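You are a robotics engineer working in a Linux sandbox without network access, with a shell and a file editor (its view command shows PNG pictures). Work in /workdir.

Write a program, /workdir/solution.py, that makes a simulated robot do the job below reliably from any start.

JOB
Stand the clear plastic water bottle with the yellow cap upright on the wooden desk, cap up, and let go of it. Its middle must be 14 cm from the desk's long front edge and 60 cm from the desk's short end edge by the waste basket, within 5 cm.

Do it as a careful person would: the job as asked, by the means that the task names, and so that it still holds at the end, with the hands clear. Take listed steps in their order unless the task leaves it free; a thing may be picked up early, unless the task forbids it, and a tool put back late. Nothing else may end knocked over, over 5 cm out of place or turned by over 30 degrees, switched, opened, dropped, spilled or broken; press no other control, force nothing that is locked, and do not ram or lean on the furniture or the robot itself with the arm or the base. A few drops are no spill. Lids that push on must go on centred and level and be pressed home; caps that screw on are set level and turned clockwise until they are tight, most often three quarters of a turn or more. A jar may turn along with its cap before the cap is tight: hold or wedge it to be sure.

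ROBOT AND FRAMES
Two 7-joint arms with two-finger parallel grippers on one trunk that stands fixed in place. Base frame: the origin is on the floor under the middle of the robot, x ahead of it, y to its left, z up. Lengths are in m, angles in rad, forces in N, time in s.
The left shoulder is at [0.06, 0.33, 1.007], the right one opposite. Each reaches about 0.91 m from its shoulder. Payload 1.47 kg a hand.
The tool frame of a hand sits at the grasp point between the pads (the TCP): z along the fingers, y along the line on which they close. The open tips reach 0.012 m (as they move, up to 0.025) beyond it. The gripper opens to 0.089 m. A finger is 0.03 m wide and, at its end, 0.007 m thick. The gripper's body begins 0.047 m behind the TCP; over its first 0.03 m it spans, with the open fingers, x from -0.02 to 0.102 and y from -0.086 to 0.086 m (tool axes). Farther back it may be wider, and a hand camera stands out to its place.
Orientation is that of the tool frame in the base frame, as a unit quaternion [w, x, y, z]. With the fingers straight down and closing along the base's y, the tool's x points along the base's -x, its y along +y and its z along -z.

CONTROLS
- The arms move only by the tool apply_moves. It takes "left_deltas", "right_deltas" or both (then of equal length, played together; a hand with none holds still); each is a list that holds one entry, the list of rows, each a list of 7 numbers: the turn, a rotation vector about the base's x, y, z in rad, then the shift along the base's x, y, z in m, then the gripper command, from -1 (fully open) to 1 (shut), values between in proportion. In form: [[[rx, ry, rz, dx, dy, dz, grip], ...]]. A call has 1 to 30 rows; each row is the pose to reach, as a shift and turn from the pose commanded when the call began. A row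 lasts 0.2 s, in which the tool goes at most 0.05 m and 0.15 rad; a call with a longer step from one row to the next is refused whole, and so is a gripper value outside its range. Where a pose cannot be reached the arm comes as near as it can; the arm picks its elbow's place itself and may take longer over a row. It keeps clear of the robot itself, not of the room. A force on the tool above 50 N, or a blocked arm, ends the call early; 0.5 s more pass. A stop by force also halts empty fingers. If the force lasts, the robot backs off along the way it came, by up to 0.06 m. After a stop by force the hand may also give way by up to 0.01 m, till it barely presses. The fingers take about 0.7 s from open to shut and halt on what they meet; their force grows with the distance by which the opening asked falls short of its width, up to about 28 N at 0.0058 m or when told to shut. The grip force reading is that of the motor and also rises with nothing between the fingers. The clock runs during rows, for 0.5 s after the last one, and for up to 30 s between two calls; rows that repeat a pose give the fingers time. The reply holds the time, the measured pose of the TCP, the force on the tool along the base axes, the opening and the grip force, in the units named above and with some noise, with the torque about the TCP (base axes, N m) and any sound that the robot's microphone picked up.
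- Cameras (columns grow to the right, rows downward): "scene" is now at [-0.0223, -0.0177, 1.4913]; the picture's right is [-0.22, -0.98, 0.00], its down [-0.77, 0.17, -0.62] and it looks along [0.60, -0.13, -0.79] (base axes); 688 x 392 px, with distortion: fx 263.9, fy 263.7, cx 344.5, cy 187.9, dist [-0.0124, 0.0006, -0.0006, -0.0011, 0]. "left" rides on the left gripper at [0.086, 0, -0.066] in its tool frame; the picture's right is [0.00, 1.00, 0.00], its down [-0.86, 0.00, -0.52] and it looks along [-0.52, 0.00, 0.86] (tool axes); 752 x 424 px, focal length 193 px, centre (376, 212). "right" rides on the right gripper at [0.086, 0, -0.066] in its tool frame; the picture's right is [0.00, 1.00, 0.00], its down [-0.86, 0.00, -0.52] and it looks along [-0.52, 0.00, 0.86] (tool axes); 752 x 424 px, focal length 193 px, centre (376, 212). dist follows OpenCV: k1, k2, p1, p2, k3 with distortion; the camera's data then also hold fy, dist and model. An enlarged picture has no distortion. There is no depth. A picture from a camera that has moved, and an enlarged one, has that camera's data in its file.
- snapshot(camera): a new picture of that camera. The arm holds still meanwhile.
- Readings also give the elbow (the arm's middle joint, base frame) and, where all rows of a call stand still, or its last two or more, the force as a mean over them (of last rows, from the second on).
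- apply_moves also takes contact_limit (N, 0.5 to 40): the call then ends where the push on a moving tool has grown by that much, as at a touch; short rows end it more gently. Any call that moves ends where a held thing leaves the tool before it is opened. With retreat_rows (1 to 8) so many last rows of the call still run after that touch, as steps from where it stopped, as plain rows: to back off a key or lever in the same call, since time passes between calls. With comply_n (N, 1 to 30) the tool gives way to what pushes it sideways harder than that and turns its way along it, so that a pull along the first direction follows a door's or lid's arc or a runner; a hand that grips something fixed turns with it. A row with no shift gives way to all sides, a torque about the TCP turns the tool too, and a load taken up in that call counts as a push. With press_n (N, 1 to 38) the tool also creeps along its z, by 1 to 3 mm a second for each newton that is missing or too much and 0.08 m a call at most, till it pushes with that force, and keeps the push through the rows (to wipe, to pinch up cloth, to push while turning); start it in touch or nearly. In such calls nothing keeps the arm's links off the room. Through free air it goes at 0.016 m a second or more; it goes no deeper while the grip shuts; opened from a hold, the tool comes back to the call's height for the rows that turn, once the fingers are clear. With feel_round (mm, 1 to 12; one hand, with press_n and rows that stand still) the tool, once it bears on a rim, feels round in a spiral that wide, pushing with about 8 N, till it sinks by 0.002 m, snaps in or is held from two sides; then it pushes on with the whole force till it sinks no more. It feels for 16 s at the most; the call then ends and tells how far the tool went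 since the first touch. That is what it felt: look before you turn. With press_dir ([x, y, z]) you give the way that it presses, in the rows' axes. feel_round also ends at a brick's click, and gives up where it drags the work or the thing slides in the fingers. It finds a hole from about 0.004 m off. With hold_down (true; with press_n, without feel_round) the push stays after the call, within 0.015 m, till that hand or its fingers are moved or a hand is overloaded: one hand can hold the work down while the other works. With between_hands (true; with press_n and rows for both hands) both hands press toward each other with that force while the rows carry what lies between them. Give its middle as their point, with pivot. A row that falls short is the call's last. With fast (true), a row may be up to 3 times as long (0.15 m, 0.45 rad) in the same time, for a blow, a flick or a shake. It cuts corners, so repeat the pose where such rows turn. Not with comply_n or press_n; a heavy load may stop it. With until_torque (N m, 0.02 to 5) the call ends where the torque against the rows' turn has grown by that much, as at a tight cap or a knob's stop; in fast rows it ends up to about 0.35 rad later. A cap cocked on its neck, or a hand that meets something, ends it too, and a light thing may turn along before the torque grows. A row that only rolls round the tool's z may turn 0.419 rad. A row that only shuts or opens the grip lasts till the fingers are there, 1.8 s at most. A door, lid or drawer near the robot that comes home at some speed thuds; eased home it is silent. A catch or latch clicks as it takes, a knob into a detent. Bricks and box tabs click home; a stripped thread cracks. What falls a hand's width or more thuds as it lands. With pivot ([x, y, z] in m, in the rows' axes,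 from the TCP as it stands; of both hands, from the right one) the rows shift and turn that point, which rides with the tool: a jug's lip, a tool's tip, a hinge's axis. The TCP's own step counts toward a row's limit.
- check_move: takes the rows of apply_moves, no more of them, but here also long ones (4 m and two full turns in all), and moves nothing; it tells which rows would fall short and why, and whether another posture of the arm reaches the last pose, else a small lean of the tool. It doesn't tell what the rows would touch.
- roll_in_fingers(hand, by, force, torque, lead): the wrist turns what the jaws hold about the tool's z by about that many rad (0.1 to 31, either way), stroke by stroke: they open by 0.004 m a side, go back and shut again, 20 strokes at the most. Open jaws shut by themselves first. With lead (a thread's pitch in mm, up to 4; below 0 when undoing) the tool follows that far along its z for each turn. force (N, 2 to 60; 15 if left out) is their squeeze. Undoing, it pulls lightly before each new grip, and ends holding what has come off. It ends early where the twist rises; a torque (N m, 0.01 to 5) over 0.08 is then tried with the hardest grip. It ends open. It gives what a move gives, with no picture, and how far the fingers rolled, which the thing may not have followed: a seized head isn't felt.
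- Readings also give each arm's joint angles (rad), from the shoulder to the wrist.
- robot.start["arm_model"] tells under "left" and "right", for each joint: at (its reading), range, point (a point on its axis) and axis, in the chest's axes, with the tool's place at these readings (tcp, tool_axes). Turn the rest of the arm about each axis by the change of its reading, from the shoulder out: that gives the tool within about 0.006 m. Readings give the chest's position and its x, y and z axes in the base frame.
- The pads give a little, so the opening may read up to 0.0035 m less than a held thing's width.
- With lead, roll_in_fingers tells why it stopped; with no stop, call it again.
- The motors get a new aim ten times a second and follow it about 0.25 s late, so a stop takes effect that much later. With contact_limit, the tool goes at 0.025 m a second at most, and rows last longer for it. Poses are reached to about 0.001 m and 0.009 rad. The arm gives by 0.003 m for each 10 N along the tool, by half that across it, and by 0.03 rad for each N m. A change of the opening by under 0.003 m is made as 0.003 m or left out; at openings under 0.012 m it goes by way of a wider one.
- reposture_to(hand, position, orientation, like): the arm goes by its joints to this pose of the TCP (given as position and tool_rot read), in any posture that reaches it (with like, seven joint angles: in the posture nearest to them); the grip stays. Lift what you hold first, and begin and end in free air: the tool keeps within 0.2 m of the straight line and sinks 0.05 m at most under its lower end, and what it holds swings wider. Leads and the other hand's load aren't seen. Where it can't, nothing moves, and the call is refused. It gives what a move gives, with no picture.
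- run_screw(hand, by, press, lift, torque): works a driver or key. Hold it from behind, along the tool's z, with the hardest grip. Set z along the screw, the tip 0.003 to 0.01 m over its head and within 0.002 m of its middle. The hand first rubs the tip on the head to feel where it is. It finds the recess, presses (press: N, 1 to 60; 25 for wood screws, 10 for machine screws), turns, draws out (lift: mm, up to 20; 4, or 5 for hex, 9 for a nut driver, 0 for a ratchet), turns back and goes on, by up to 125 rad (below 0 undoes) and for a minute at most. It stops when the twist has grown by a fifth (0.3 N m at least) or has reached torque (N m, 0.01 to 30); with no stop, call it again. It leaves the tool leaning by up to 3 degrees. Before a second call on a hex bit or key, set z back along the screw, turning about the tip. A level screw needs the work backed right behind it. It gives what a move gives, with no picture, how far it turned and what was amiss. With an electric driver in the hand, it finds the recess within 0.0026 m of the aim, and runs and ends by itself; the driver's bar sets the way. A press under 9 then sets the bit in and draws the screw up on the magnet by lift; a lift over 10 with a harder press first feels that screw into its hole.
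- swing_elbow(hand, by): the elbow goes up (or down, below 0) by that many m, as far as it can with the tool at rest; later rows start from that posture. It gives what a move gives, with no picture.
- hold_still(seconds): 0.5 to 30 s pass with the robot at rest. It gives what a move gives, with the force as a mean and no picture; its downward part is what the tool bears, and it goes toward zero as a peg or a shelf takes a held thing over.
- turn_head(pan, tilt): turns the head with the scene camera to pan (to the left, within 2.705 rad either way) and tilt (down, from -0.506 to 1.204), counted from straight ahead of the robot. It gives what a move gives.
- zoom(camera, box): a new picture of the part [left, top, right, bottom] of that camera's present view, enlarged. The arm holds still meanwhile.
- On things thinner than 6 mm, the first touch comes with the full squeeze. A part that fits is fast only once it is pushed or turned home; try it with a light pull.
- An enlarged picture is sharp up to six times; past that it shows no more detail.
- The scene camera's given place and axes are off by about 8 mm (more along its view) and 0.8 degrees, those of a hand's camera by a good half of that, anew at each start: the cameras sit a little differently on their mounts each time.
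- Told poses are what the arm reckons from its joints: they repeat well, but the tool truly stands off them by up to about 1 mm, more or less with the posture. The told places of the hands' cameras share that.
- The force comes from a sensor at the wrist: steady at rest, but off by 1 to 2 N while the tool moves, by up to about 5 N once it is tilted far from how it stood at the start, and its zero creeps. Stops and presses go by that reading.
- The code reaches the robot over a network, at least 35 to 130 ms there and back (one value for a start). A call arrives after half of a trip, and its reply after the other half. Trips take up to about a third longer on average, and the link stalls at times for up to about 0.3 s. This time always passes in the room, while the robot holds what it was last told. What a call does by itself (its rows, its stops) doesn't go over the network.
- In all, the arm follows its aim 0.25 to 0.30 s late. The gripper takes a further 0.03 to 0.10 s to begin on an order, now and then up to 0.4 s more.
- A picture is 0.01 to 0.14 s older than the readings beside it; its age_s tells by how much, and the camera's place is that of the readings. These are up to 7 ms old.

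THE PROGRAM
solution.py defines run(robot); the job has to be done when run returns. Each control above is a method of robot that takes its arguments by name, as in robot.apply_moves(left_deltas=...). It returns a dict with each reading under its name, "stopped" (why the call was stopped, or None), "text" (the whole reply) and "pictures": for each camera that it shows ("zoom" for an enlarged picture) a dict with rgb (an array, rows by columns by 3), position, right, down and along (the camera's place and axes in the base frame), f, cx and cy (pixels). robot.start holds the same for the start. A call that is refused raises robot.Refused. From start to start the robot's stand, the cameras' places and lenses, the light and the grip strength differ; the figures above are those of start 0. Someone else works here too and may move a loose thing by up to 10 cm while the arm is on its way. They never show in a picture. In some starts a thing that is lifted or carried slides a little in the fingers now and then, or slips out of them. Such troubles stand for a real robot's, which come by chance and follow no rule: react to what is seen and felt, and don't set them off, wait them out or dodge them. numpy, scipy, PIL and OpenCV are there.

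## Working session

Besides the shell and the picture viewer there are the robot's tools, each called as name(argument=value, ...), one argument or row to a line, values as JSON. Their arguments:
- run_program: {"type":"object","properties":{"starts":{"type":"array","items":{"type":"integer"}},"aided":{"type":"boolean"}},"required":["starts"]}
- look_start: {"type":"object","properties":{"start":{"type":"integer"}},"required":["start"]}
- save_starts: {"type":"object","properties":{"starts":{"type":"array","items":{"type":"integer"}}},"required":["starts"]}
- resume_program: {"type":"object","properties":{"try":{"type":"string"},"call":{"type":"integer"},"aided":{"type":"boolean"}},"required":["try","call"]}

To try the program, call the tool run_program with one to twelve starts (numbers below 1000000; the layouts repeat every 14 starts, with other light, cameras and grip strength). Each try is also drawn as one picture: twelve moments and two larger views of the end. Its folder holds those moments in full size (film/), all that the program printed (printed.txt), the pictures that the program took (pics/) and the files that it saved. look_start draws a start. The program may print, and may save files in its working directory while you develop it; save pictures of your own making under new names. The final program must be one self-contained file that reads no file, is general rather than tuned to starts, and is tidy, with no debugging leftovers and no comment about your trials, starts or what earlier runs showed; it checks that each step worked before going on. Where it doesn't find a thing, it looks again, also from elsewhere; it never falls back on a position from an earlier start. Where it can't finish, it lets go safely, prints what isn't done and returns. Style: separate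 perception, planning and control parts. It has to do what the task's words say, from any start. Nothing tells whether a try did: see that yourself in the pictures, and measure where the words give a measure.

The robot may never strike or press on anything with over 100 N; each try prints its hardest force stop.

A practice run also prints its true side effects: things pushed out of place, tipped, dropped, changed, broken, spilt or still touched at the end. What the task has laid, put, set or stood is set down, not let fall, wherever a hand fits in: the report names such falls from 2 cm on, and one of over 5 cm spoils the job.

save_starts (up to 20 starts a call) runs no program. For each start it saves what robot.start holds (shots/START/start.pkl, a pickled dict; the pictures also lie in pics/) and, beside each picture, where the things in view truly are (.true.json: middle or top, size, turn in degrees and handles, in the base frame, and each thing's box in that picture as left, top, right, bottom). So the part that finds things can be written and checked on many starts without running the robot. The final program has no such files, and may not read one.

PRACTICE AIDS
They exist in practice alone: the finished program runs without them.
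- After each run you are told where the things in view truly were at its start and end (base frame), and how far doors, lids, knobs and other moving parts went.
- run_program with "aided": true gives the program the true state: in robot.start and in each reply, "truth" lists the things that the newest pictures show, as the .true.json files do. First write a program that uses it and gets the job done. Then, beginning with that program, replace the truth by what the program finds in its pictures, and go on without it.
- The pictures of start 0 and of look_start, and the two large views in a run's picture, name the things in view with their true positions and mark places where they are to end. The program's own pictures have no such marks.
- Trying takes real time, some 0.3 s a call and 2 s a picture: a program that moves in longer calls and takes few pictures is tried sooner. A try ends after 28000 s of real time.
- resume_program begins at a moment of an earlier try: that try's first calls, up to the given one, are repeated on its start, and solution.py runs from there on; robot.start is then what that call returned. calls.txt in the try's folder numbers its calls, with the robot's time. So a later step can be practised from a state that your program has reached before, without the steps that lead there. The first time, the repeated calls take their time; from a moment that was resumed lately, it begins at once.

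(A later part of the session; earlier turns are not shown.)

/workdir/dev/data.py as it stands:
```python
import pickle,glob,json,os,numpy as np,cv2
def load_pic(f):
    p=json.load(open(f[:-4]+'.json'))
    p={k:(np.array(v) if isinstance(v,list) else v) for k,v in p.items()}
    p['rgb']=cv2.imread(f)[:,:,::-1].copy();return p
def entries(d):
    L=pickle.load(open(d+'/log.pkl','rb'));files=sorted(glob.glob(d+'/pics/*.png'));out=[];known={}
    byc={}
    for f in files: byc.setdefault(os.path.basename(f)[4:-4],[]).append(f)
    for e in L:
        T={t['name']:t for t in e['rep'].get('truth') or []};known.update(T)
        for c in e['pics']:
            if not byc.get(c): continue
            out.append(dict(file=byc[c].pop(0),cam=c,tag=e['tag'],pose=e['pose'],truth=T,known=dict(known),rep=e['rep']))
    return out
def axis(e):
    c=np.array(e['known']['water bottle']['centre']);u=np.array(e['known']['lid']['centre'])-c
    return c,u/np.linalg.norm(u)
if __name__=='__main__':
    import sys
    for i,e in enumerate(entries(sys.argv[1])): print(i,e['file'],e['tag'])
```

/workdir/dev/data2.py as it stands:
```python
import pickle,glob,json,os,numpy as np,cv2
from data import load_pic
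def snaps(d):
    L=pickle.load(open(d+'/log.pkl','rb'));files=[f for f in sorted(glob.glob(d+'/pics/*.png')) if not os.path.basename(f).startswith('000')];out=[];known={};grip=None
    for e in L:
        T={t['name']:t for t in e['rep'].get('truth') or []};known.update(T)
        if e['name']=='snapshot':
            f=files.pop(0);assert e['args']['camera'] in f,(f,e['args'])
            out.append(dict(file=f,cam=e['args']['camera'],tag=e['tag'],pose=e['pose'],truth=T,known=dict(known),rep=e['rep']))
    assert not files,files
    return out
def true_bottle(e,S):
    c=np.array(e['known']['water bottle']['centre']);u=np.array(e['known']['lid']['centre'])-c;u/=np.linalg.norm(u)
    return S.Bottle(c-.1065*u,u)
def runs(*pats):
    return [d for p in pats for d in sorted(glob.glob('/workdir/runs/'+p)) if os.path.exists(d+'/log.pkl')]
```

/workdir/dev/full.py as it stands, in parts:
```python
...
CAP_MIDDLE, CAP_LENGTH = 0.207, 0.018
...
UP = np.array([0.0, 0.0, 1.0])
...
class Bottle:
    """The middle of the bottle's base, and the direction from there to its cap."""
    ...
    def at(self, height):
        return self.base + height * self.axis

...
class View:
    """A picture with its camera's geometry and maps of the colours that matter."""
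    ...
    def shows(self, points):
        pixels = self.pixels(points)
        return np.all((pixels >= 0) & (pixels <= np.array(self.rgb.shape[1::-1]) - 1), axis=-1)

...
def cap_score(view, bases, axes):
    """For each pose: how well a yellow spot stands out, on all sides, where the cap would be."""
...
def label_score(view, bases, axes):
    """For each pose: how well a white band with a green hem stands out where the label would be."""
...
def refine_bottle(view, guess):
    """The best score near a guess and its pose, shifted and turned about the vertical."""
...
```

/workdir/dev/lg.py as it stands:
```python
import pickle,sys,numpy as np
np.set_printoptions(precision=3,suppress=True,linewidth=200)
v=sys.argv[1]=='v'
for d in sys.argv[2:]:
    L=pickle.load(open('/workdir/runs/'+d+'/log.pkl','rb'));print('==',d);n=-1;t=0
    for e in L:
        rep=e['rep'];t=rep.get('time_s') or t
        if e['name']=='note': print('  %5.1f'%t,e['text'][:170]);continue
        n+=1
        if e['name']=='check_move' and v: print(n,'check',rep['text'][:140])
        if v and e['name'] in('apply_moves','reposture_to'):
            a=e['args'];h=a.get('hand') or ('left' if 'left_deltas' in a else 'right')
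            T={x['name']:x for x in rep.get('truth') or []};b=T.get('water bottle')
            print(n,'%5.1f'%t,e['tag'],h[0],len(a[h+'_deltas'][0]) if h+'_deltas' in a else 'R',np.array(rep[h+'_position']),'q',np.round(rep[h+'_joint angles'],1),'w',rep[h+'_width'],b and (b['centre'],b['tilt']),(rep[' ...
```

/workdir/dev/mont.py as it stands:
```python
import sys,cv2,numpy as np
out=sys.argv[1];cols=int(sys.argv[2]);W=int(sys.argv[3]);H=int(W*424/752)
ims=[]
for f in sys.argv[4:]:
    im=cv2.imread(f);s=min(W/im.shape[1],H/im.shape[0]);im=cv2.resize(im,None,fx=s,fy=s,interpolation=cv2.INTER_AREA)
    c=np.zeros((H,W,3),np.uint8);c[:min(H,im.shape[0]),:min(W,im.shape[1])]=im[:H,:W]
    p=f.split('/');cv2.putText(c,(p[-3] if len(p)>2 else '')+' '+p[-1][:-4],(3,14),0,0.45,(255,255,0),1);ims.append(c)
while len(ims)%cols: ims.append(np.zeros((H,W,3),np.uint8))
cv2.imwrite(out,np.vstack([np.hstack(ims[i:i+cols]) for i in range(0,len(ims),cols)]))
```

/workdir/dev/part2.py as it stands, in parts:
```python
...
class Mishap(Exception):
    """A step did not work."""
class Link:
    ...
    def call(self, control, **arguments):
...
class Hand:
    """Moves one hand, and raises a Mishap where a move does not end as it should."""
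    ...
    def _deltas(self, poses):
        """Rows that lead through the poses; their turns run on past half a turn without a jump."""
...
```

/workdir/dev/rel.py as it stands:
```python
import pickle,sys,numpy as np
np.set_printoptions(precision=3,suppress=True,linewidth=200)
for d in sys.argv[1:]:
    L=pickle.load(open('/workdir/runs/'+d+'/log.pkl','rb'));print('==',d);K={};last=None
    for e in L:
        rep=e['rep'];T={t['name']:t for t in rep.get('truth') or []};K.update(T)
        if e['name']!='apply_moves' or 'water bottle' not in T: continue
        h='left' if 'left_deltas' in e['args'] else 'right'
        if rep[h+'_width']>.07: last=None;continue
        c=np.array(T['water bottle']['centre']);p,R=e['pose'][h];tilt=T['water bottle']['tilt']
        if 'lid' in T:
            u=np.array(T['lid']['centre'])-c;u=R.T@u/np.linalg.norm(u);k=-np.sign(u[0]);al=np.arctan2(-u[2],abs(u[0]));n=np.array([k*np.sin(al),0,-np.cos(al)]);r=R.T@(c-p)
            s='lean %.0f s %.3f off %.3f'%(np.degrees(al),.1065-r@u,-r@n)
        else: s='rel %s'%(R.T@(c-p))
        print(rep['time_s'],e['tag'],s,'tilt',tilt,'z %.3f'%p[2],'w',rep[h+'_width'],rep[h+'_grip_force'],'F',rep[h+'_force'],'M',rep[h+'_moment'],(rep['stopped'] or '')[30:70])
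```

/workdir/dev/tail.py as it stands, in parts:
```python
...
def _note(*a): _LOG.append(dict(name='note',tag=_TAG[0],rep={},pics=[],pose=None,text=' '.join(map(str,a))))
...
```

```bash
cd /workdir/dev; for s in 22 21 12; do python lg.py v 009_start$s | cut -c1-190 | grep -A12 "take left" | grep -v "^--"; python rel.py 009_start$s | cut -c1-110; done
```

```text
   30.0 take left 30 1 [0. 0. 1.] err ([0, 6, -3], 2)
19 check every row is in reach
20  34.3 carry l 18 [0.675 0.157 0.915] q [ 0.2  0.4  0.1  1.8 -0.3  0.6 -2.5] w 0.0588 ([0.673, 0.157, 0.913], 37) 
21  38.4 carry l 17 [ 0.684 -0.086  0.917] q [-0.1  0.9  0.7  1.6 -1.2 -0.2 -2.7] w 0.0588 ([0.684, -0.086, 0.914], 0) 
   38.4 carry [ 0.686 -0.089  0.852] [0. 0. 1.] err ([2, 3, -73], 111)
   38.4   grip lean 30.5 s 0.107 off -0.002
   38.4 watch [ 0.683 -0.085  0.918] [-0.005  0.007  1.   ] err ([-1, 1, 2], 1)
23  39.7 lower l 1 [ 0.686 -0.091  0.89 ] q [-0.   1.   0.6  1.5 -1.2 -0.2 -2.7] w 0.0588 ([0.686, -0.091, 0.887], 1) 
24  42.3 lower l 20 [ 0.687 -0.091  0.86 ] q [ 0.1  1.   0.4  1.5 -1.1 -0.3 -2.7] w 0.0588 ([0.687, -0.091, 0.857], 1) row 10 (left hand): the force on the tool changed by as muc
   42.3   grip lean 30.0 s 0.107 off -0.003
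   42.3 watch [ 0.686 -0.089  0.86 ] [-0.001 -0.007  1.   ] err ([-1, 2, 2], 0)
   42.3 lower [ 0.686 -0.089  0.86 ] [-0.001 -0.007  1.   ] err ([-1, 2, 2], 0)
26  44.0 let_go l 3 [ 0.687 -0.091  0.86 ] q [ 0.1  1.   0.5  1.5 -1.2 -0.3 -2.7] w 0.0888 ([0.686, -0.09, 0.856], 0) 
== 009_start22
30.0 take rel [ 0.002 -0.     0.001] tilt 90 z 0.781 w 0.0588 28.3 F [1.3, 0.2, 3.2] M [-0.03, -0.07, -0.06] 
34.3 carry rel [0.003 0.    0.001] tilt 37 z 0.915 w 0.0588 27.9 F [-0.6, 0.1, -4.3] M [-0.02, -0.16, -0.02] 
38.4 carry rel [ 0.003 -0.     0.001] tilt 0 z 0.917 w 0.0588 27.8 F [-1.2, -0.1, -4.5] M [-0.06, -0.1, 0.11] 
39.7 lower lean 30 s 0.109 off -0.000 tilt 1 z 0.890 w 0.0588 27.5 F [-1.3, 0.0, -5.5] M [-0.14, -0.17, 0.11] 
42.3 lower lean 30 s 0.109 off -0.000 tilt 1 z 0.860 w 0.0588 27.8 F [-1.3, 0.4, -2.4] M [-0.1, -0.11, 0.1]  t
   28.5 take left 30 1 [0. 0. 1.] err ([0, 2, -4], 1)
19 check every row is in reach
20  32.8 carry l 18 [0.678 0.103 0.918] q [ 0.3  0.4  0.   1.7 -0.3  0.6 -2.5] w 0.0589 ([0.677, 0.103, 0.919], 32) 
21  36.8 carry l 17 [ 0.688 -0.139  0.918] q [-0.1  1.1  0.9  1.4 -1.3  0.  -2.8] w 0.0589 ([0.688, -0.137, 0.917], 5) 
   36.8 carry [ 0.689 -0.141  0.853] [0. 0. 1.] err ([1, -3, -66], 5)
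   36.8   grip lean 35.5 s 0.102 off -0.004
   36.8 watch [ 0.685 -0.135  0.923] [-0.049  0.082  0.995] err ([-2, 2, 4], 1)
23  38.2 lower l 2 [ 0.691 -0.144  0.888] q [-0.1  1.2  1.   1.4 -1.2  0.2 -2.9] w 0.0589 ([0.691, -0.142, 0.887], 1) 
24  40.9 lower l 21 [ 0.691 -0.144  0.857] q [-0.1  1.2  0.9  1.3 -1.3  0.1 -2.9] w 0.0589 ([0.691, -0.142, 0.857], 0) row 11 (left hand): the force on the tool changed by as muc
   40.9   grip lean 35.0 s 0.102 off -0.005
   40.9 watch [ 0.688 -0.14   0.862] [ 0.001 -0.008  1.   ] err ([-3, 2, 4], 0)
   40.9 lower [ 0.688 -0.14   0.862] [ 0.001 -0.008  1.   ] err ([-3, 2, 4], 0)
26  42.9 let_go l 3 [ 0.691 -0.144  0.857] q [-0.1  1.2  0.9  1.3 -1.3  0.1 -2.9] w 0.0889 ([0.691, -0.141, 0.856], 0) 
== 009_start21
28.5 take lean 29 s 0.105 off -0.001 tilt 90 z 0.780 w 0.0589 27.0 F [2.3, 1.1, 1.0] M [0.03, 0.02, -0.1] 
32.8 carry lean 35 s 0.106 off -0.002 tilt 32 z 0.918 w 0.0589 26.6 F [0.3, -0.2, -4.0] M [0.04, -0.03, 0.01] 
36.8 carry lean 35 s 0.107 off -0.001 tilt 5 z 0.918 w 0.0589 27.1 F [0.8, -0.9, -4.2] M [0.06, 0.01, -0.01] 
38.2 lower lean 35 s 0.107 off -0.001 tilt 1 z 0.888 w 0.0589 26.4 F [0.6, -0.5, -3.8] M [0.08, 0.04, 0.0] 
40.9 lower lean 35 s 0.106 off -0.002 tilt 0 z 0.857 w 0.0589 27.1 F [0.6, -0.7, -2.8] M [-0.02, 0.02, -0.02] 
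   33.5 take left 30 1 [0. 0. 1.] err ([-1, -2, -2], 0)
20 check every row is in reach
21  37.8 carry l 18 [0.68  0.1   0.919] q [ 0.3  0.4  0.1  1.7 -0.3  0.6 -2.5] w 0.0588 ([0.683, 0.101, 0.92], 33) 
22  42.8 carry l 18 [ 0.692 -0.148  0.92 ] q [-0.1  1.2  1.   1.4 -1.3  0.1 -2.9] w 0.0588 ([0.693, -0.15, 0.923], 3) 
   42.8 carry [ 0.693 -0.151  0.855] [0. 0. 1.] err ([0, -1, -70], 3)
   42.8   grip lean 34.0 s 0.107 off 0.002
   42.8 watch [ 0.693 -0.15   0.921] [-0.036  0.061  0.997] err ([0, 0, -3], 1)
24  44.1 lower l 1 [ 0.692 -0.149  0.893] q [-0.1  1.2  1.   1.3 -1.3  0.2 -2.9] w 0.0588 ([0.693, -0.151, 0.895], 1) 
25  47.1 lower l 20 [ 0.693 -0.15   0.855] q [-0.1  1.3  0.9  1.3 -1.3  0.1 -2.9] w 0.0588 ([0.694, -0.151, 0.857], 1) row 12 (left hand): the force on the tool changed by as muc
   47.1   grip lean 33.0 s 0.105 off 0.002
   47.1 watch [ 0.694 -0.152  0.858] [ 0.006 -0.014  1.   ] err ([0, -1, -1], 1)
   47.1 lower [ 0.694 -0.152  0.858] [ 0.006 -0.014  1.   ] err ([0, -1, -1], 1)
27  49.8 let_go l 3 [ 0.692 -0.15   0.855] q [-0.1  1.3  0.9  1.3 -1.3  0.1 -2.9] w 0.0888 ([0.694, -0.15, 0.856], 0) 
== 009_start12
33.5 take lean 30 s 0.101 off 0.001 tilt 90 z 0.782 w 0.0588 28.0 F [0.2, 1.9, 1.3] M [-0.01, -0.02, 0.12] 
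37.8 carry lean 33 s 0.104 off 0.002 tilt 33 z 0.919 w 0.0588 28.1 F [-0.4, 0.6, -4.3] M [-0.06, -0.13, -0.03]
42.8 carry lean 33 s 0.104 off 0.002 tilt 3 z 0.920 w 0.0588 27.9 F [0.3, 0.1, -3.9] M [0.06, 0.01, -0.02] 
44.1 lower lean 33 s 0.105 off 0.002 tilt 1 z 0.893 w 0.0588 28.2 F [-0.1, 0.4, -4.0] M [-0.01, 0.01, -0.05] 
47.1 lower lean 34 s 0.104 off 0.002 tilt 1 z 0.855 w 0.0588 28.0 F [0.1, 0.5, -2.5] M [-0.05, -0.03, -0.03]  
```

```bash
cd /workdir/dev; cat > scen_drop.py <<'EOF'

# ---- DEV scenario: let the bottle go once at a random point of the carry ----
_run2=run;_S={}
_mv=Hand.move
def _move(self,waypoints,**o):
    if _TAG[0]=='carry' and not _S['done']:
        _S['done']=True;k=int(_S['rng'].integers(3,14));_note('DROP after waypoint',k)
        _mv(self,waypoints[:k]);self.opening=0.072;self.link.call('apply_moves',**self._deltas([self.pose]*2));raise Mishap('dev drop')
    return _mv(self,waypoints,**o)
Hand.move=_move
def run(robot):
    _S['done']=False;_S['rng']=np.random.default_rng(int(robot.start['pictures']['scene']['rgb'].sum())//1000)
    _run2(robot)
EOF
cat > mk.sh <<'EOF'
#!/bin/sh
cd /workdir/dev; cat part1.py part2.py > full.py
if [ "$1" = dev ]; then cat full.py tail.py $2 > ../solution.py; else cp full.py ../solution.py; fi
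python -c "import ast;ast.parse(open('/workdir/solution.py').read())"
EOF
./mk.sh dev scen_drop.py
```

```text
(no output)
```

run_program(
  starts=[32,33,34,35,36,37],
  aided=true,
)

```text
start 32: the program ran to its end; ended at 103 s after 54 calls; force stops 0; side effects: none; picture: runs/010_start32/film.png
truly, at the start (base frame, m): water bottle middle [0.681, 0.106, 0.782], turned -180.0 degrees; side desk front top [0.69, -0.13, 0.75], turned -90.0 degrees; lid middle [0.681, 0.209, 0.782], turned -180.0 degrees; screen cleaning pad middle [0.69, -0.027, 0.764], turned 0.0 degrees
truly, at the end (base frame, m): water bottle middle [0.714, -0.149, 0.856], turned -19.0 degrees; side desk front top [0.69, -0.13, 0.75], turned -90.0 degrees; lid middle [0.714, -0.149, 0.96], turned -19.0 degrees; mug middle [0.875, 0.27, 0.797], turned 50.0 degrees; touch stylus middle [0.84, -0.251, 0.754], turned -85.0 degrees; screen cleaning pad middle [0.69, -0.027, 0.764], turned 0.0 degrees; cassette middle [0.87, 0.12, 0.755], turned -86.0 degrees; pencil middle [1.003, 0.384, 0.826], turned -168.0 degrees; tape rewind key middle [0.972, 0.164, 0.795], slid to -0.0 (shut 0.0, open 0.004)
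truly, parts that move: tape stop key slides from 0 (shut) to 4 (open) mm: -0 at the start, -0 to -0 on the way, -0 at the end; tape play key slides from 0 (shut) to 4 (open) mm: -0 at the start, -0 to -0 on the way, -0 at the end; tape rewind key slides from 0 (shut) to 4 (open) mm: -0 at the start, -0 to -0 on the way, -0 at the end; cassette lid turns from 0 (shut) to 100 (open) degrees: -0 at the start, -0 to -0 on the way, -0 at the end; top grey drawer unit drawer slides from 0 (shut) to 455 (open) mm: 0 at the start, 0 to 0 on the way, 0 at the end
Looking for the bottle anew: dev drop
Done: the bottle stands 0.150 m from the front edge and 0.598 m from the end.

start 33: the program ran to its end; ended at 74 s after 42 calls; force stops 0; side effects: none; picture: runs/010_start33/film.png
truly, at the start (base frame, m): water bottle middle [0.681, 0.156, 0.782], turned -180.0 degrees; side desk front top [0.69, -0.08, 0.75], turned -90.0 degrees; lid middle [0.681, 0.259, 0.782], turned -180.0 degrees; screen cleaning pad middle [0.69, 0.023, 0.764], turned 0.0 degrees
truly, at the end (base frame, m): water bottle middle [0.705, -0.073, 0.856], turned 111.0 degrees; side desk front top [0.69, -0.08, 0.75], turned -90.0 degrees; lid middle [0.705, -0.073, 0.96], turned 111.0 degrees; screen cleaning pad middle [0.69, 0.023, 0.764], turned 0.0 degrees; mug middle [0.875, 0.32, 0.797], turned 50.0 degrees; cassette middle [0.87, 0.17, 0.755], turned -86.0 degrees; cassette middle [0.855, 0.04, 0.755], turned -96.0 degrees; touch stylus middle [0.84, -0.201, 0.754], turned -85.0 degrees; tape rewind key middle [0.972, 0.214, 0.795], slid to -0.0 (shut 0.0, open 0.004); tape play key middle [0.972, 0.17, 0.795], slid to -0.0 (shut 0.0, open 0.004); tape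 stop key middle [0.972, 0.126, 0.795], slid to -0.0 (shut 0.0, open 0.004)
truly, parts that move: tape stop key slides from 0 (shut) to 4 (open) mm: -0 at the start, -0 to -0 on the way, -0 at the end; tape play key slides from 0 (shut) to 4 (open) mm: -0 at the start, -0 to -0 on the way, -0 at the end; tape rewind key slides from 0 (shut) to 4 (open) mm: -0 at the start, -0 to -0 on the way, -0 at the end; cassette lid turns from 0 (shut) to 100 (open) degrees: -0 at the start, -0 to -0 on the way, -0 at the end; top grey drawer unit drawer slides from 0 (shut) to 455 (open) mm: 0 at the start, 0 to 0 on the way, 0 at the end
Looking for the bottle anew: dev drop
Not done: the bottle does not stand in its place, because the bottle is nowhere to be seen on the desk.

start 34: the program ran to its end; ended at 116 s after 84 calls; force stops 0; side effects: water was dropped, not set down; picture: runs/010_start34/film.png
truly, at the start (base frame, m): water bottle middle [0.631, 0.106, 0.782], turned -180.0 degrees; side desk front top [0.64, -0.13, 0.75], turned -90.0 degrees; lid middle [0.631, 0.209, 0.782], turned -180.0 degrees; screen cleaning pad middle [0.64, -0.027, 0.764], turned 0.0 degrees
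truly, at the end (base frame, m): water bottle middle [0.724, -0.187, 0.781], turned 41.0 degrees; side desk front top [0.64, -0.13, 0.75], turned -90.0 degrees; lid middle [0.794, -0.263, 0.78], turned 41.0 degrees; percussion shaker middle [0.815, -0.115, 0.805], turned -90.0 degrees; touch stylus middle [0.79, -0.251, 0.754], turned -85.0 degrees; mug middle [0.825, 0.27, 0.797], turned 50.0 degrees; screen cleaning pad middle [0.64, -0.02, 0.764], turned 1.0 degrees; red patch lead middle [0.888, -0.387, 0.769]; cassette middle [0.805, -0.01, 0.755], turned -96.0 degrees; rechargeable battery middle [0.9, -0.061, 0.761], turned 0.0 degrees; dusting brush middle [0.97, -0.239, 0.756], turned -87.0 degrees; yellow patch lead middle [0.88, -0.464, 0.769]; rechargeable battery middle [0.9, -0.032, 0.761], turned 0.0 degrees; battery tray middle [0.9, -0.03, 0.758], turned -90.0 degrees; disc tray middle [1.104, -0.243, 0.947], slid to 0.0 (shut 0.0, open 0.138); cassette middle [0.82, 0.12, 0.755], turned -86.0 degrees
truly, parts that move: tape stop key slides from 0 (shut) to 4 (open) mm: -0 at the start, -0 to -0 on the way, -0 at the end; tape play key slides from 0 (shut) to 4 (open) mm: -0 at the start, -0 to -0 on the way, -0 at the end; tape rewind key slides from 0 (shut) to 4 (open) mm: -0 at the start, -0 to -0 on the way, -0 at the end; cassette lid turns from 0 (shut) to 100 (open) degrees: -0 at the start, -0 to -0 on the way, -0 at the end; top grey drawer unit drawer slides from 0 (shut) to 455 (open) mm: 0 at the start, 0 to 0 on the way, 0 at the end; disc tray slides from 0 (shut) to 138 (open) mm: 0 at the start, 0 to 0 on the way, 0 at the end; second bay spring contact slides from 0 (shut) to 3 (open) mm: -0 at the start, -0 to -0 on the way, -0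 at the end; first bay spring contact slides from 0 (shut) to 3 (open) mm: -0 at the start, -0 to -0 on the way, -0 at the end
Looking for the bottle anew: dev drop
Looking for the bottle anew: the bottle is not where it was seen
Looking for the bottle anew: the bottle is not where it was seen
Looking for the bottle anew: the bottle is not where it was seen
Looking for the bottle anew: the bottle is not where it was seen
Looking for the bottle anew: the bottle is not where it was seen
Looking for the bottle anew: the bottle is not where it was seen
Looking for the bottle anew: the bottle is not where it was seen
Not done: the bottle does not stand in its place, because 8 attempts failed.

start 35: the program ran to its end; ended at 206 s after 130 calls; force stops 0; side effects: water was dropped, not set down; water bottle was let fall 12 cm into its place; picture: runs/010_start35/film.png
truly, at the start (base frame, m): water bottle middle [0.681, 0.106, 0.782], turned -180.0 degrees; side desk front top [0.69, -0.13, 0.75], turned -90.0 degrees; screen cleaning pad middle [0.69, -0.027, 0.764], turned 0.0 degrees
truly, at the end (base frame, m): water bottle middle [0.718, 0.113, 0.781], turned 114.0 degrees; side desk front top [0.69, -0.13, 0.75], turned -90.0 degrees; screen cleaning pad middle [0.69, -0.027, 0.764], turned 0.0 degrees; lid middle [0.812, 0.158, 0.78], turned 114.0 degrees; cassette middle [0.855, -0.01, 0.755], turned -96.0 degrees; cassette middle [0.87, 0.12, 0.755], turned -86.0 degrees; percussion shaker middle [0.865, -0.115, 0.805], turned -90.0 degrees; mug middle [0.875, 0.27, 0.797], turned 50.0 degrees; touch stylus middle [0.84, -0.251, 0.754], turned -85.0 degrees; tape stop key middle [0.972, 0.076, 0.795], slid to -0.0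 (shut 0.0, open 0.004); tape play key middle [0.972, 0.12, 0.795], slid to -0.0 (shut 0.0, open 0.004); rechargeable battery middle [0.95, 0.0, 0.761], turned 0.0 degrees; tape rewind key middle [0.972, 0.164, 0.795], slid to -0.0 (shut 0.0, open 0.004)
truly, parts that move: tape stop key slides from 0 (shut) to 4 (open) mm: -0 at the start, -0 to -0 on the way, -0 at the end; tape play key slides from 0 (shut) to 4 (open) mm: -0 at the start, -0 to -0 on the way, -0 at the end; tape rewind key slides from 0 (shut) to 4 (open) mm: -0 at the start, -0 to -0 on the way, -0 at the end; cassette lid turns from 0 (shut) to 100 (open) degrees: -0 at the start, -0 to -0 on the way, -0 at the end; top grey drawer unit drawer slides from 0 (shut) to 455 (open) mm: 0 at the start, 0 to 0 on the way, 0 at the end
Looking for the bottle anew: dev drop
Looking for the bottle anew: the bottle is not where it was seen
Looking for the bottle anew: the bottle is not where it was seen
Looking for the bottle anew: the bottle is not where it was seen
Looking for the bottle anew: the bottle is not where it was seen
Looking for the bottle anew: the bottle is not where it was seen
Looking for the bottle anew: the bottle is not where it was seen
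Looking for the bottle anew: the bottle is not where it was seen
Not done: the bottle does not stand in its place, because 8 attempts failed.

start 36: the program ran to its end; ended at 73 s after 42 calls; force stops 0; side effects: screen pad was pushed out of place; water was dropped, not set down; water bottle was let fall 6 cm into its place; picture: runs/010_start36/film.png
truly, at the start (base frame, m): water bottle middle [0.681, 0.156, 0.782], turned -180.0 degrees; side desk front top [0.69, -0.08, 0.75], turned -90.0 degrees; lid middle [0.681, 0.259, 0.782], turned -180.0 degrees; screen cleaning pad middle [0.69, 0.023, 0.764], turned 0.0 degrees; mug middle [0.875, 0.32, 0.797], turned 50.0 degrees; cassette middle [0.87, 0.17, 0.755], turned -86.0 degrees; cassette middle [0.855, 0.04, 0.755], turned -96.0 degrees; tape rewind key middle [0.972, 0.214, 0.795], slid to -0.0 (shut 0.0, open 0.004); tape play key middle [0.972, 0.17, 0.795], slid to -0.0 (shut 0.0, open 0.004); percussion shaker middle [0.865, -0.065, 0.805], turned -90.0 degrees; tape stop key middle [0.972, 0.126, 0.795], slid to -0.0 (shut 0.0, open 0.004); rechargeable battery middle [0.95, 0.05, 0.761], turned 0.0 degrees
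truly, at the end (base frame, m): water bottle middle [0.695, -0.045, 0.856], turned 90.0 degrees; side desk front top [0.69, -0.08, 0.75], turned -90.0 degrees; lid middle [0.695, -0.045, 0.96], turned 90.0 degrees; screen cleaning pad middle [0.681, 0.155, 0.764], turned 0.0 degrees; mug middle [0.875, 0.32, 0.797], turned 50.0 degrees; cassette middle [0.87, 0.17, 0.755], turned -86.0 degrees; cassette middle [0.855, 0.04, 0.755], turned -96.0 degrees; touch stylus middle [0.84, -0.201, 0.754], turned -85.0 degrees; tape rewind key middle [0.972, 0.214, 0.795], slid to -0.0 (shut 0.0, open 0.004); tape play key middle [0.972, 0.17, 0.795], slid to -0.0 (shut 0.0, open 0.004); tape stop key middle [0.972, 0.126, 0.795], slid to -0.0 (shut 0.0, open 0.004); percussion shaker middle [0.865, -0.065, 0.805], turned -90.0 degrees
truly, parts that move: tape rewind key slides from 0 (shut) to 4 (open) mm: -0 at the start, -0 to -0 on the way, -0 at the end; tape play key slides from 0 (shut) to 4 (open) mm: -0 at the start, -0 to -0 on the way, -0 at the end; tape stop key slides from 0 (shut) to 4 (open) mm: -0 at the start, -0 to -0 on the way, -0 at the end; cassette lid turns from 0 (shut) to 100 (open) degrees: -0 at the start, -0 to -0 on the way, -0 at the end; top grey drawer unit drawer slides from 0 (shut) to 455 (open) mm: 0 at the start, 0 to 0 on the way, 0 at the end
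Looking for the bottle anew: dev drop
Not done: the bottle does not stand in its place, because the bottle is nowhere to be seen on the desk.

start 37: the program ran to its end; ended at 76 s after 47 calls; force stops 0; side effects: none; picture: runs/010_start37/film.png
truly, at the start (base frame, m): water bottle middle [0.631, 0.106, 0.782], turned -180.0 degrees; side desk front top [0.64, -0.13, 0.75], turned -90.0 degrees; lid middle [0.631, 0.209, 0.782], turned -180.0 degrees; screen cleaning pad middle [0.64, -0.027, 0.764], turned 0.0 degrees
truly, at the end (base frame, m): water bottle middle [0.638, -0.158, 0.856], turned 117.0 degrees; side desk front top [0.64, -0.13, 0.75], turned -90.0 degrees; lid middle [0.638, -0.158, 0.96], turned 117.0 degrees; screen cleaning pad middle [0.64, -0.027, 0.764], turned 0.0 degrees; percussion shaker middle [0.815, -0.115, 0.805], turned -90.0 degrees; cassette middle [0.805, -0.01, 0.755], turned -96.0 degrees; touch stylus middle [0.79, -0.251, 0.754], turned -85.0 degrees; cassette middle [0.82, 0.12, 0.755], turned -86.0 degrees; battery tray middle [0.9, -0.03, 0.758], turned -90.0 degrees; tape stop key middle [0.922, 0.076, 0.795], slid to -0.0 (shut 0.0, open 0.004)
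truly, parts that move: tape stop key slides from 0 (shut) to 4 (open) mm: -0 at the start, -0 to -0 on the way, -0 at the end; tape play key slides from 0 (shut) to 4 (open) mm: -0 at the start, -0 to -0 on the way, -0 at the end; tape rewind key slides from 0 (shut) to 4 (open) mm: -0 at the start, -0 to -0 on the way, -0 at the end; cassette lid turns from 0 (shut) to 100 (open) degrees: -0 at the start, -0 to -0 on the way, -0 at the end; top grey drawer unit drawer slides from 0 (shut) to 455 (open) mm: 0 at the start, 0 to 0 on the way, 0 at the end; second bay spring contact slides from 0 (shut) to 3 (open) mm: -0 at the start, -0 to -0 on the way, -0 at the end
Looking for the bottle anew: dev drop
Done: the bottle stands 0.152 m from the front edge and 0.587 m from the end.
```

```bash
cd /workdir/dev; for s in 33 36; do python lg.py v 010_start$s | cut -c1-150 | sed -n '/DROP/,$p' | grep -v " seek [lr] R"; done; for s in 34 35; do python lg.py v 010_start$s | cut -c1-150 | sed -n '/DROP/,$p' | head -28; done
```

```text
   28.8 DROP after waypoint 12
20  33.0 carry l 18 [0.677 0.153 0.916] q [ 0.2  0.4  0.1  1.8 -0.4  0.6 -2.5] w 0.0589 ([0.676, 0.153, 0.903], 18) 
21  36.7 carry l 15 [ 0.688 -0.049  0.918] q [-0.3  1.   0.9  1.6 -1.3 -0.1 -2.8] w 0.0589 ([0.692, -0.055, 0.898], 17) 
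22  37.9 carry l 2 [ 0.687 -0.049  0.919] q [-0.3  1.   0.9  1.6 -1.3 -0.1 -2.8] w 0.0716 ([0.703, -0.071, 0.857], 2) 
   37.9 carry MISHAP dev drop
23  39.2 let_go l 3 [ 0.688 -0.049  0.919] q [-0.3  1.   0.9  1.6 -1.3 -0.1 -2.8] w 0.0887 ([0.705, -0.073, 0.857], 0) 
24  41.9 let_go l 10 [0.627 0.035 1.045] q [-0.9  1.   1.5  2.  -1.2  0.2 -2.9] w 0.0887 ([0.705, -0.073, 0.856], 0) 
   41.9   find 0.41 ([2, -6, 2], 0)
   41.9   find 0.27 ([510, -470, -81], 90)
   47.4   find 0.27 ([506, -476, -80], 90)
   50.1   find 0.28 ([-2, 4, -4], 0)
   54.6   find 0.21 ([386, -435, -71], 90)
   57.4   find 0.19 ([140, 377, -69], 90)
   60.2   find 0.25 ([413, -425, -59], 90)
   68.0   find 0.32 ([417, -496, -71], 90)
   73.6   find 0.13 ([138, 375, -76], 90)
   73.6 seek MISHAP the bottle is nowhere to be seen on the desk
   26.9 DROP after waypoint 11
20  31.2 carry l 18 [0.677 0.146 0.919] q [ 0.2  0.4  0.1  1.8 -0.3  0.6 -2.5] w 0.0588 ([0.685, 0.146, 0.925], 37) 
21  34.6 carry l 13 [ 0.687 -0.018  0.92 ] q [-0.4  1.   1.   1.7 -1.3 -0.  -2.8] w 0.0588 ([0.689, -0.022, 0.93], 1) 
22  35.8 carry l 2 [ 0.688 -0.018  0.921] q [-0.4  1.   1.   1.7 -1.3 -0.  -2.8] w 0.0716 ([0.694, -0.039, 0.858], 3) 
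   35.8 carry MISHAP dev drop
23  37.2 let_go l 3 [ 0.688 -0.018  0.921] q [-0.4  1.   1.   1.7 -1.3 -0.  -2.8] w 0.0888 ([0.695, -0.045, 0.856], 0) 
24  39.8 let_go l 10 [0.627 0.066 1.046] q [-1.   1.   1.6  2.1 -1.2  0.3 -3. ] w 0.0888 ([0.695, -0.045, 0.856], 0) 
   39.8   find 0.25 ([521, -569, -80], 90)
   39.8   find 0.29 ([537, -497, -82], 90)
   44.8   find 0.29 ([533, -496, -81], 90)
   48.1   find 0.33 ([-2, -1, -4], 0)
   52.5   find 0.21 ([388, -458, -71], 90)
   55.3   find 0.21 ([142, 345, -66], 90)
   58.2   find 0.23 ([415, -446, -61], 90)
   67.1   find 0.32 ([483, -614, -72], 90)
   72.9   find 0.15 ([141, 344, -77], 90)
   72.9 seek MISHAP the bottle is nowhere to be seen on the desk
   29.5 DROP after waypoint 11
20  34.8 carry l 23 [0.625 0.092 0.921] q [ 0.3  0.3  0.1  1.9 -0.4  0.6 -2.4] w 0.0588 ([0.636, 0.092, 0.928], 37) 
21  38.7 carry l 16 [ 0.636 -0.074  0.921] q [-0.3  0.9  0.9  1.8 -1.2 -0.1 -2.9] w 0.0588 ([0.638, -0.077, 0.933], 0) 
22  39.9 carry l 2 [ 0.634 -0.075  0.922] q [-0.3  0.9  0.9  1.8 -1.2 -0.1 -2.9] w 0.0717 ([0.724, -0.187, 0.781], 90) 
   39.9 carry MISHAP dev drop
23  41.3 let_go l 3 [ 0.634 -0.075  0.921] q [-0.3  0.9  0.9  1.8 -1.2 -0.1 -2.9] w 0.0887 ([0.724, -0.187, 0.781], 90) 
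24  44.1 let_go l 10 [0.583 0.015 1.048] q [-1.   1.   1.6  2.1 -1.2  0.3 -3. ] w 0.0887 ([0.724, -0.187, 0.781], 90) 
   44.1   find 0.56 ([7, -16, -15], 1)
   44.1   find 0.73 ([6, 2, -1], 3)
   44.1 seek [ 0.73  -0.186  0.78 ] [ 0.639 -0.769  0.   ] err ([6, 2, -1], 3)
27  50.2 pick l R [0.569 0.289 1.048] q [-0.1  0.1  0.   1.7  0.2  1.3 -1.7] w 0.0887 ([0.724, -0.187, 0.781], 90) 
28  52.7 pick r R [ 0.702 -0.223  1.048] q [-0.1  0.6  0.2  1.1  0.1  1.4  1. ] w 0.0887 ([0.724, -0.187, 0.781], 90) 
29 check every row is in reach
30  54.0 aim r 3 [ 0.7   -0.224  0.975] q [-0.1  0.5  0.2  1.3  0.2  1.2  0.9] w 0.0887 ([0.724, -0.187, 0.781], 90) 
   54.0   find 0.85 ([2, -7, 7], 1)
32  56.1 aim r 3 [ 0.709 -0.21   0.896] q [-0.1  0.7  0.3  1.4  0.1  1.   0.9] w 0.0887 ([0.724, -0.187, 0.781], 90) 
   56.1   find 0.42 ([3, -8, 8], 2)
   56.1 aim MISHAP the bottle is not where it was seen
   56.1 pick MISHAP the bottle is not where it was seen
34  59.2 let_go r 8 [ 0.7   -0.241  1.047] q [-0.1  0.6  0.2  1.1  0.1  1.4  0.9] w 0.0887 ([0.724, -0.187, 0.781], 90) 
   59.2   find 0.19 ([65, 424, 1], 70)
   59.2   find 0.80 ([4, -7, 5], 1)
   59.2 seek [ 0.729 -0.195  0.786] [ 0.664 -0.747  0.   ] err ([4, -7, 5], 1)
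37 check every row is in reach
38  62.8 aim r 3 [ 0.702 -0.231  0.982] q [-0.1  0.6  0.2  1.3  0.1  1.2  0.9] w 0.0887 ([0.724, -0.187, 0.781], 90) 
   62.8   find 0.85 ([3, -7, 6], 1)
40  65.4 aim r 3 [ 0.708 -0.21   0.895] q [-0.1  0.6  0.2  1.4  0.1  1.   0.9] w 0.0887 ([0.724, -0.187, 0.781], 90) 
   65.4   find 0.39 ([3, -7, 7], 2)
   64.2 DROP after waypoint 5
38  68.0 carry l 15 [0.679 0.099 0.911] q [ 0.4  0.6  0.1  1.4 -0.2  1.  -2.3] w 0.0588 ([0.691, 0.103, 0.907], 68) 
39  69.2 carry l 2 [0.679 0.099 0.911] q [ 0.4  0.6  0.1  1.4 -0.2  1.  -2.3] w 0.0716 ([0.718, 0.113, 0.781], 90) 
   69.2 carry MISHAP dev drop
40  70.6 let_go l 3 [0.679 0.099 0.911] q [ 0.4  0.6  0.1  1.4 -0.2  1.  -2.3] w 0.0888 ([0.718, 0.113, 0.781], 90) 
41  72.6 let_go l 7 [0.654 0.089 1.044] q [ 0.4  0.5  0.   1.3 -0.2  1.3 -2.3] w 0.0888 ([0.718, 0.113, 0.781], 90) 
   72.6   find 0.71 ([3, -2, -8], 1)
   72.6   find 0.30 ([537, -703, -8], 99)
   72.6 seek [0.723 0.112 0.773] [0.896 0.444 0.   ] err ([3, -2, -8], 1)
44  79.5 pick l R [0.631 0.067 1.045] q [ 0.5  0.3  0.1  1.5 -0.4  1.1  1.2] w 0.0888 ([0.718, 0.113, 0.781], 90) 
45 check every row is in reach
46  81.0 aim l 3 [0.63  0.066 0.957] q [ 0.5  0.4  0.   1.7 -0.5  0.9  1.3] w 0.0888 ([0.718, 0.113, 0.781], 90) 
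   81.0   find 0.56 ([0, 2, -7], 1)
48  83.2 aim l 3 [0.661 0.087 0.876] q [ 0.5  0.5  0.   1.7 -0.5  0.7  1.3] w 0.0888 ([0.718, 0.113, 0.781], 90) 
   83.2   find 0.29 ([-112, -52, -17], 53)
   83.2 aim MISHAP the bottle is not where it was seen
   83.2 pick MISHAP the bottle is not where it was seen
50  86.8 let_go l 10 [0.615 0.064 1.045] q [ 0.5  0.3  0.1  1.6 -0.4  1.1  1.2] w 0.0888 ([0.718, 0.113, 0.781], 90) 
   86.8   find 0.67 ([-2, 3, -3], 1)
   86.8   find 0.30 ([551, -708, -11], 98)
   86.8 seek [0.718 0.117 0.778] [0.902 0.433 0.   ] err ([-2, 3, -3], 1)
53 check every row is in reach
54  90.8 aim l 3 [0.626 0.073 0.962] q [ 0.5  0.3  0.   1.7 -0.5  0.9  1.2] w 0.0888 ([0.718, 0.113, 0.781], 90) 
   90.8   find 0.59 ([-3, 1, -1], 1)
56  93.0 aim l 3 [0.658 0.086 0.88 ] q [ 0.5  0.5 -0.   1.7 -0.5  0.7  1.3] w 0.0888 ([0.718, 0.113, 0.781], 90) 
   93.0   find 0.25 ([-5, -1, 2], 1)
   93.0 aim MISHAP the bottle is not where it was seen
   93.0 pick MISHAP the bottle is not where it was seen
```

```bash
cd /workdir/dev; python lg.py v 010_start35 | cut -c1-150 | sed -n '8,/DROP/p' | head -50; cat draw.py; cat > t11.py <<'EOF'
from data2 import *
import full as S,sys
from full import *
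for d in runs(*sys.argv[1:]):
    for e in snaps(d):
        if e['tag'] in('seek','aim') :
            v=View(load_pic(e['file']));T=true_bottle(e,S)
            c=np.array(e['known']['water bottle']['centre'])
            if e['known']['water bottle']['tilt']<5: T=Bottle(c-.1065*UP,UP)
            if not v.shows(T.at(CAP_MIDDLE)[None])[0]: continue
            s,b=refine_bottle(v,T)
            print(d[-7:],e['file'][-13:].split('/')[-1],e['tag'],'stand' if T.stands else 'lie','%.2f cap %.2f label %.2f'%(s,cap_score(v,b.base[None],b.axis[None])[0],label_score(v,b.base[None],b.axis[None])[0]))
EOF
python t11.py 010_start33 010_start36; python t11.py 010_start34 | sed -n 5,9p;  python t11.py 010_start35 | sed -n 9,16p
```

```text
   16.2   find 0.42 ([170, 157, -3], 68)
   16.2   find 0.51 ([12, 4, 7], 2)
10  19.5 seek l R [0.62  0.299 1.05 ] q [-0.   0.3 -0.   1.5  0.2  1.4 -1.6] w 0.0888 ([0.681, 0.106, 0.782], 90) 
   19.5   find 0.52 ([9, -1, 9], 2)
12  21.5 seek l R [0.622 0.028 1.05 ] q [ 0.5  0.5 -0.1  1.2  0.3  1.4 -1.2] w 0.0888 ([0.681, 0.106, 0.782], 90) 
   21.5   find 0.60 ([-3, -11, 10], 0)
14  24.5 seek l R [0.621 0.297 1.05 ] q [-0.   0.3 -0.   1.5  0.3  1.4 -1.6] w 0.0888 ([0.681, 0.106, 0.782], 90) 
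15  26.5 seek r R [ 0.626 -0.351  1.05 ] q [ 0.1  0.3 -0.   1.4 -0.2  1.4  1.7] w 0.0888 ([0.681, 0.106, 0.782], 90) 
   26.5   find 0.22 ([406, -644, 2], 13)
17  29.2 seek r R [ 0.503 -0.327  1.   ] q [ 0.  -0.3 -0.1  2.4  0.4  0.8  2. ] w 0.0888 ([0.681, 0.106, 0.782], 90) 
   29.2   find 0.52 ([3, 0, -1], 8)
19  32.1 seek r R [ 0.628 -0.602  1.05 ] q [-0.4  0.5  0.1  1.2 -0.3  1.4  1.2] w 0.0888 ([0.681, 0.106, 0.782], 90) 
   32.1   find 0.26 ([432, -634, 17], 9)
21  35.0 seek r R [ 0.502 -0.326  1.   ] q [ 0.  -0.3 -0.1  2.4  0.4  0.8  2. ] w 0.0888 ([0.681, 0.106, 0.782], 90) 
22  40.9 seek l R [0.57  0.077 1.   ] q [0.3 0.1 0.  2.  0.4 0.8 2.2] w 0.0888 ([0.681, 0.106, 0.782], 90) 
   40.9   find 0.54 ([-4, -3, -1], 1)
24  46.4 seek l R [0.622 0.169 1.05 ] q [ 0.2  0.3 -0.   1.4  0.3  1.4 -1.4] w 0.0888 ([0.681, 0.106, 0.782], 90) 
   46.4   find 0.69 ([0, -1, 1], 0)
   46.4 seek [0.681 0.106 0.783] [-0.004  1.     0.   ] err ([0, -1, 1], 0)
   46.4 set_desk_height corner err [-0.887 -2.191  1.35 ] 0.5
26  49.0 pick l R [0.68  0.199 1.051] q [ 0.   0.5  0.   1.2  0.5  1.4 -1.6] w 0.0888 ([0.681, 0.106, 0.782], 90) 
27 check every row is in reach
28  51.3 aim l 4 [0.681 0.203 0.959] q [ 0.   0.6  0.   1.4  0.5  1.2 -1.7] w 0.0888 ([0.681, 0.106, 0.782], 90) 
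   51.3   find 0.66 ([-1, -2, -3], 0)
30  53.7 aim l 4 [0.681 0.155 0.878] q [ 0.1  0.6  0.1  1.5  0.6  1.  -1.7] w 0.0888 ([0.681, 0.106, 0.782], 90) 
   53.7   find 0.66 ([-2, -4, -5], 1)
   53.7 aim [0.679 0.104 0.777] [-0.02  1.    0.  ] err ([-2, -4, -5], 1)
32  58.2 take l 8 [0.679 0.099 0.823] q [ 0.1  0.7  0.1  1.5  0.6  0.9 -1.7] w 0.0888 ([0.681, 0.106, 0.782], 90) 
33  61.7 take l 18 [0.679 0.099 0.777] q [ 0.1  0.8  0.1  1.5  0.6  0.8 -1.7] w 0.0888 ([0.682, 0.105, 0.781], 90) row 15 (left hand): the force on th
34  62.5 take l 1 [0.679 0.099 0.781] q [ 0.1  0.8  0.1  1.5  0.6  0.8 -1.8] w 0.0888 ([0.682, 0.105, 0.781], 90) 
   62.5   hem 0.78
36  64.2 take l 3 [0.68  0.099 0.781] q [ 0.1  0.8  0.1  1.5  0.6  0.8 -1.7] w 0.0588 ([0.681, 0.105, 0.781], 90) 
   64.2 set_desk_height corner err [-0.922  1.809 -4.397] 0.5
   64.2 take left 30 1 [0. 0. 1.] err ([-1, -2, -3], 1)
37 check every row is in reach
   64.2 DROP after waypoint 5
import numpy as np,cv2
def draw(S,v,b,size=260,text=''):
    im=v.rgb.copy();uv=v.pixels(np.array([b.at(.1),b.at(0),b.at(.216)]));h=max(30,np.linalg.norm(uv[1]-uv[2])*.75)
    k=size/(2*h);M=np.array([[k,0,size/2-k*uv[0,0]],[0,k,size/2-k*uv[0,1]]]);im=cv2.warpAffine(im,M,(size,size),flags=cv2.INTER_CUBIC)
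    t=np.linspace(-1,1,12);hs=np.r_[[S.LABEL_BOTTOM]*12,[S.LABEL_TOP]*12]
    for P in(S.band_points(v,b.base[None],b.axis[None],S.LABEL_RADIUS,hs,np.r_[t,t[::-1]])[0],S.cap_points(v,b.base[None],b.axis[None],np.array([-1,-1,1,1.]),np.array([-1,1,1,-1.]))[0]):
        cv2.polylines(im,[(v.pixels(P)@M[:,:2].T+M[:,2]).astype(np.int32)],True,(255,0,255),1)
    cv2.putText(im,text,(2,12),0,.4,(0,255,255));return im
def sheet(ims,cols,f='/workdir/pics/v.png'):
    ims=list(ims)
    while len(ims)%cols: ims.append(ims[0]*0)
    cv2.imwrite(f,np.vstack([np.hstack(ims[i:i+cols]) for i in range(0,len(ims),cols)])[:,:,::-1])
start33 007_left.png seek lie 0.78 cap 0.73 label 0.80
start33 008_right.png seek lie 0.37 cap 0.11 label 0.65
start33 013_left.png aim lie 0.81 cap 0.74 label 0.85
start33 016_left.png aim lie 0.71 cap 0.43 label 0.90
start33 031_left.png seek stand 0.41 cap 0.81 label 0.29
start33 032_right.png seek stand 0.69 cap 0.89 label 0.60
start33 035_right.png seek stand 0.68 cap 0.89 label 0.59
start33 037_left.png seek stand 0.28 cap 0.64 label 0.18
start33 041_right.png seek stand 0.06 cap 0.00 label 0.16
start33 050_left.png seek stand 0.25 cap 0.77 label 0.14
start36 007_left.png seek lie 0.81 cap 0.79 label 0.81
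start36 008_right.png seek lie 0.53 cap 0.30 label 0.70
start36 013_left.png aim lie 0.86 cap 0.84 label 0.87
start36 015_left.png aim lie 0.71 cap 0.43 label 0.91
start36 031_left.png seek stand 0.55 cap 0.67 label 0.49
start36 032_right.png seek stand 0.72 cap 0.87 label 0.65
start36 034_right.png seek stand 0.71 cap 0.85 label 0.65
start36 037_left.png seek stand 0.33 cap 0.89 label 0.20
start36 041_right.png seek stand 0.06 cap 0.00 label 0.16
start36 050_left.png seek stand 0.51 cap 0.71 label 0.43
start34 032_left.png seek lie 0.58 cap 0.40 label 0.68
start34 033_right.png seek lie 0.73 cap 0.70 label 0.74
start34 040_right.png aim lie 0.85 cap 0.92 label 0.81
start34 043_right.png aim lie 0.42 cap 0.10 label 0.83
start34 046_right.png seek lie 0.79 cap 0.91 label 0.74
start35 037_left.png aim lie 0.66 cap 0.40 label 0.84
start35 040_left.png aim lie 0.66 cap 0.40 label 0.84
start35 053_left.png seek lie 0.71 cap 0.53 label 0.81
start35 054_right.png seek lie 0.15 cap 0.12 label 0.17
start35 060_left.png aim lie 0.55 cap 0.84 label 0.44
start35 062_left.png aim lie 0.23 cap 0.53 label 0.15
start35 065_left.png seek lie 0.67 cap 0.50 label 0.76
start35 066_right.png seek lie 0.07 cap 0.00 label 0.17
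```

```bash
cd /workdir/dev; R=../runs; python mont.py ../pics/v.png 2 752 $R/010_start34/pics/043_right.png $R/010_start35/pics/062_left.png $R/010_start35/pics/007_left.png $R/010_start33/pics/032_right.png $R/010_start33/pics/037_left.png $R/010_start33/pics/050_left.png && echo ok
```

```text
ok
```

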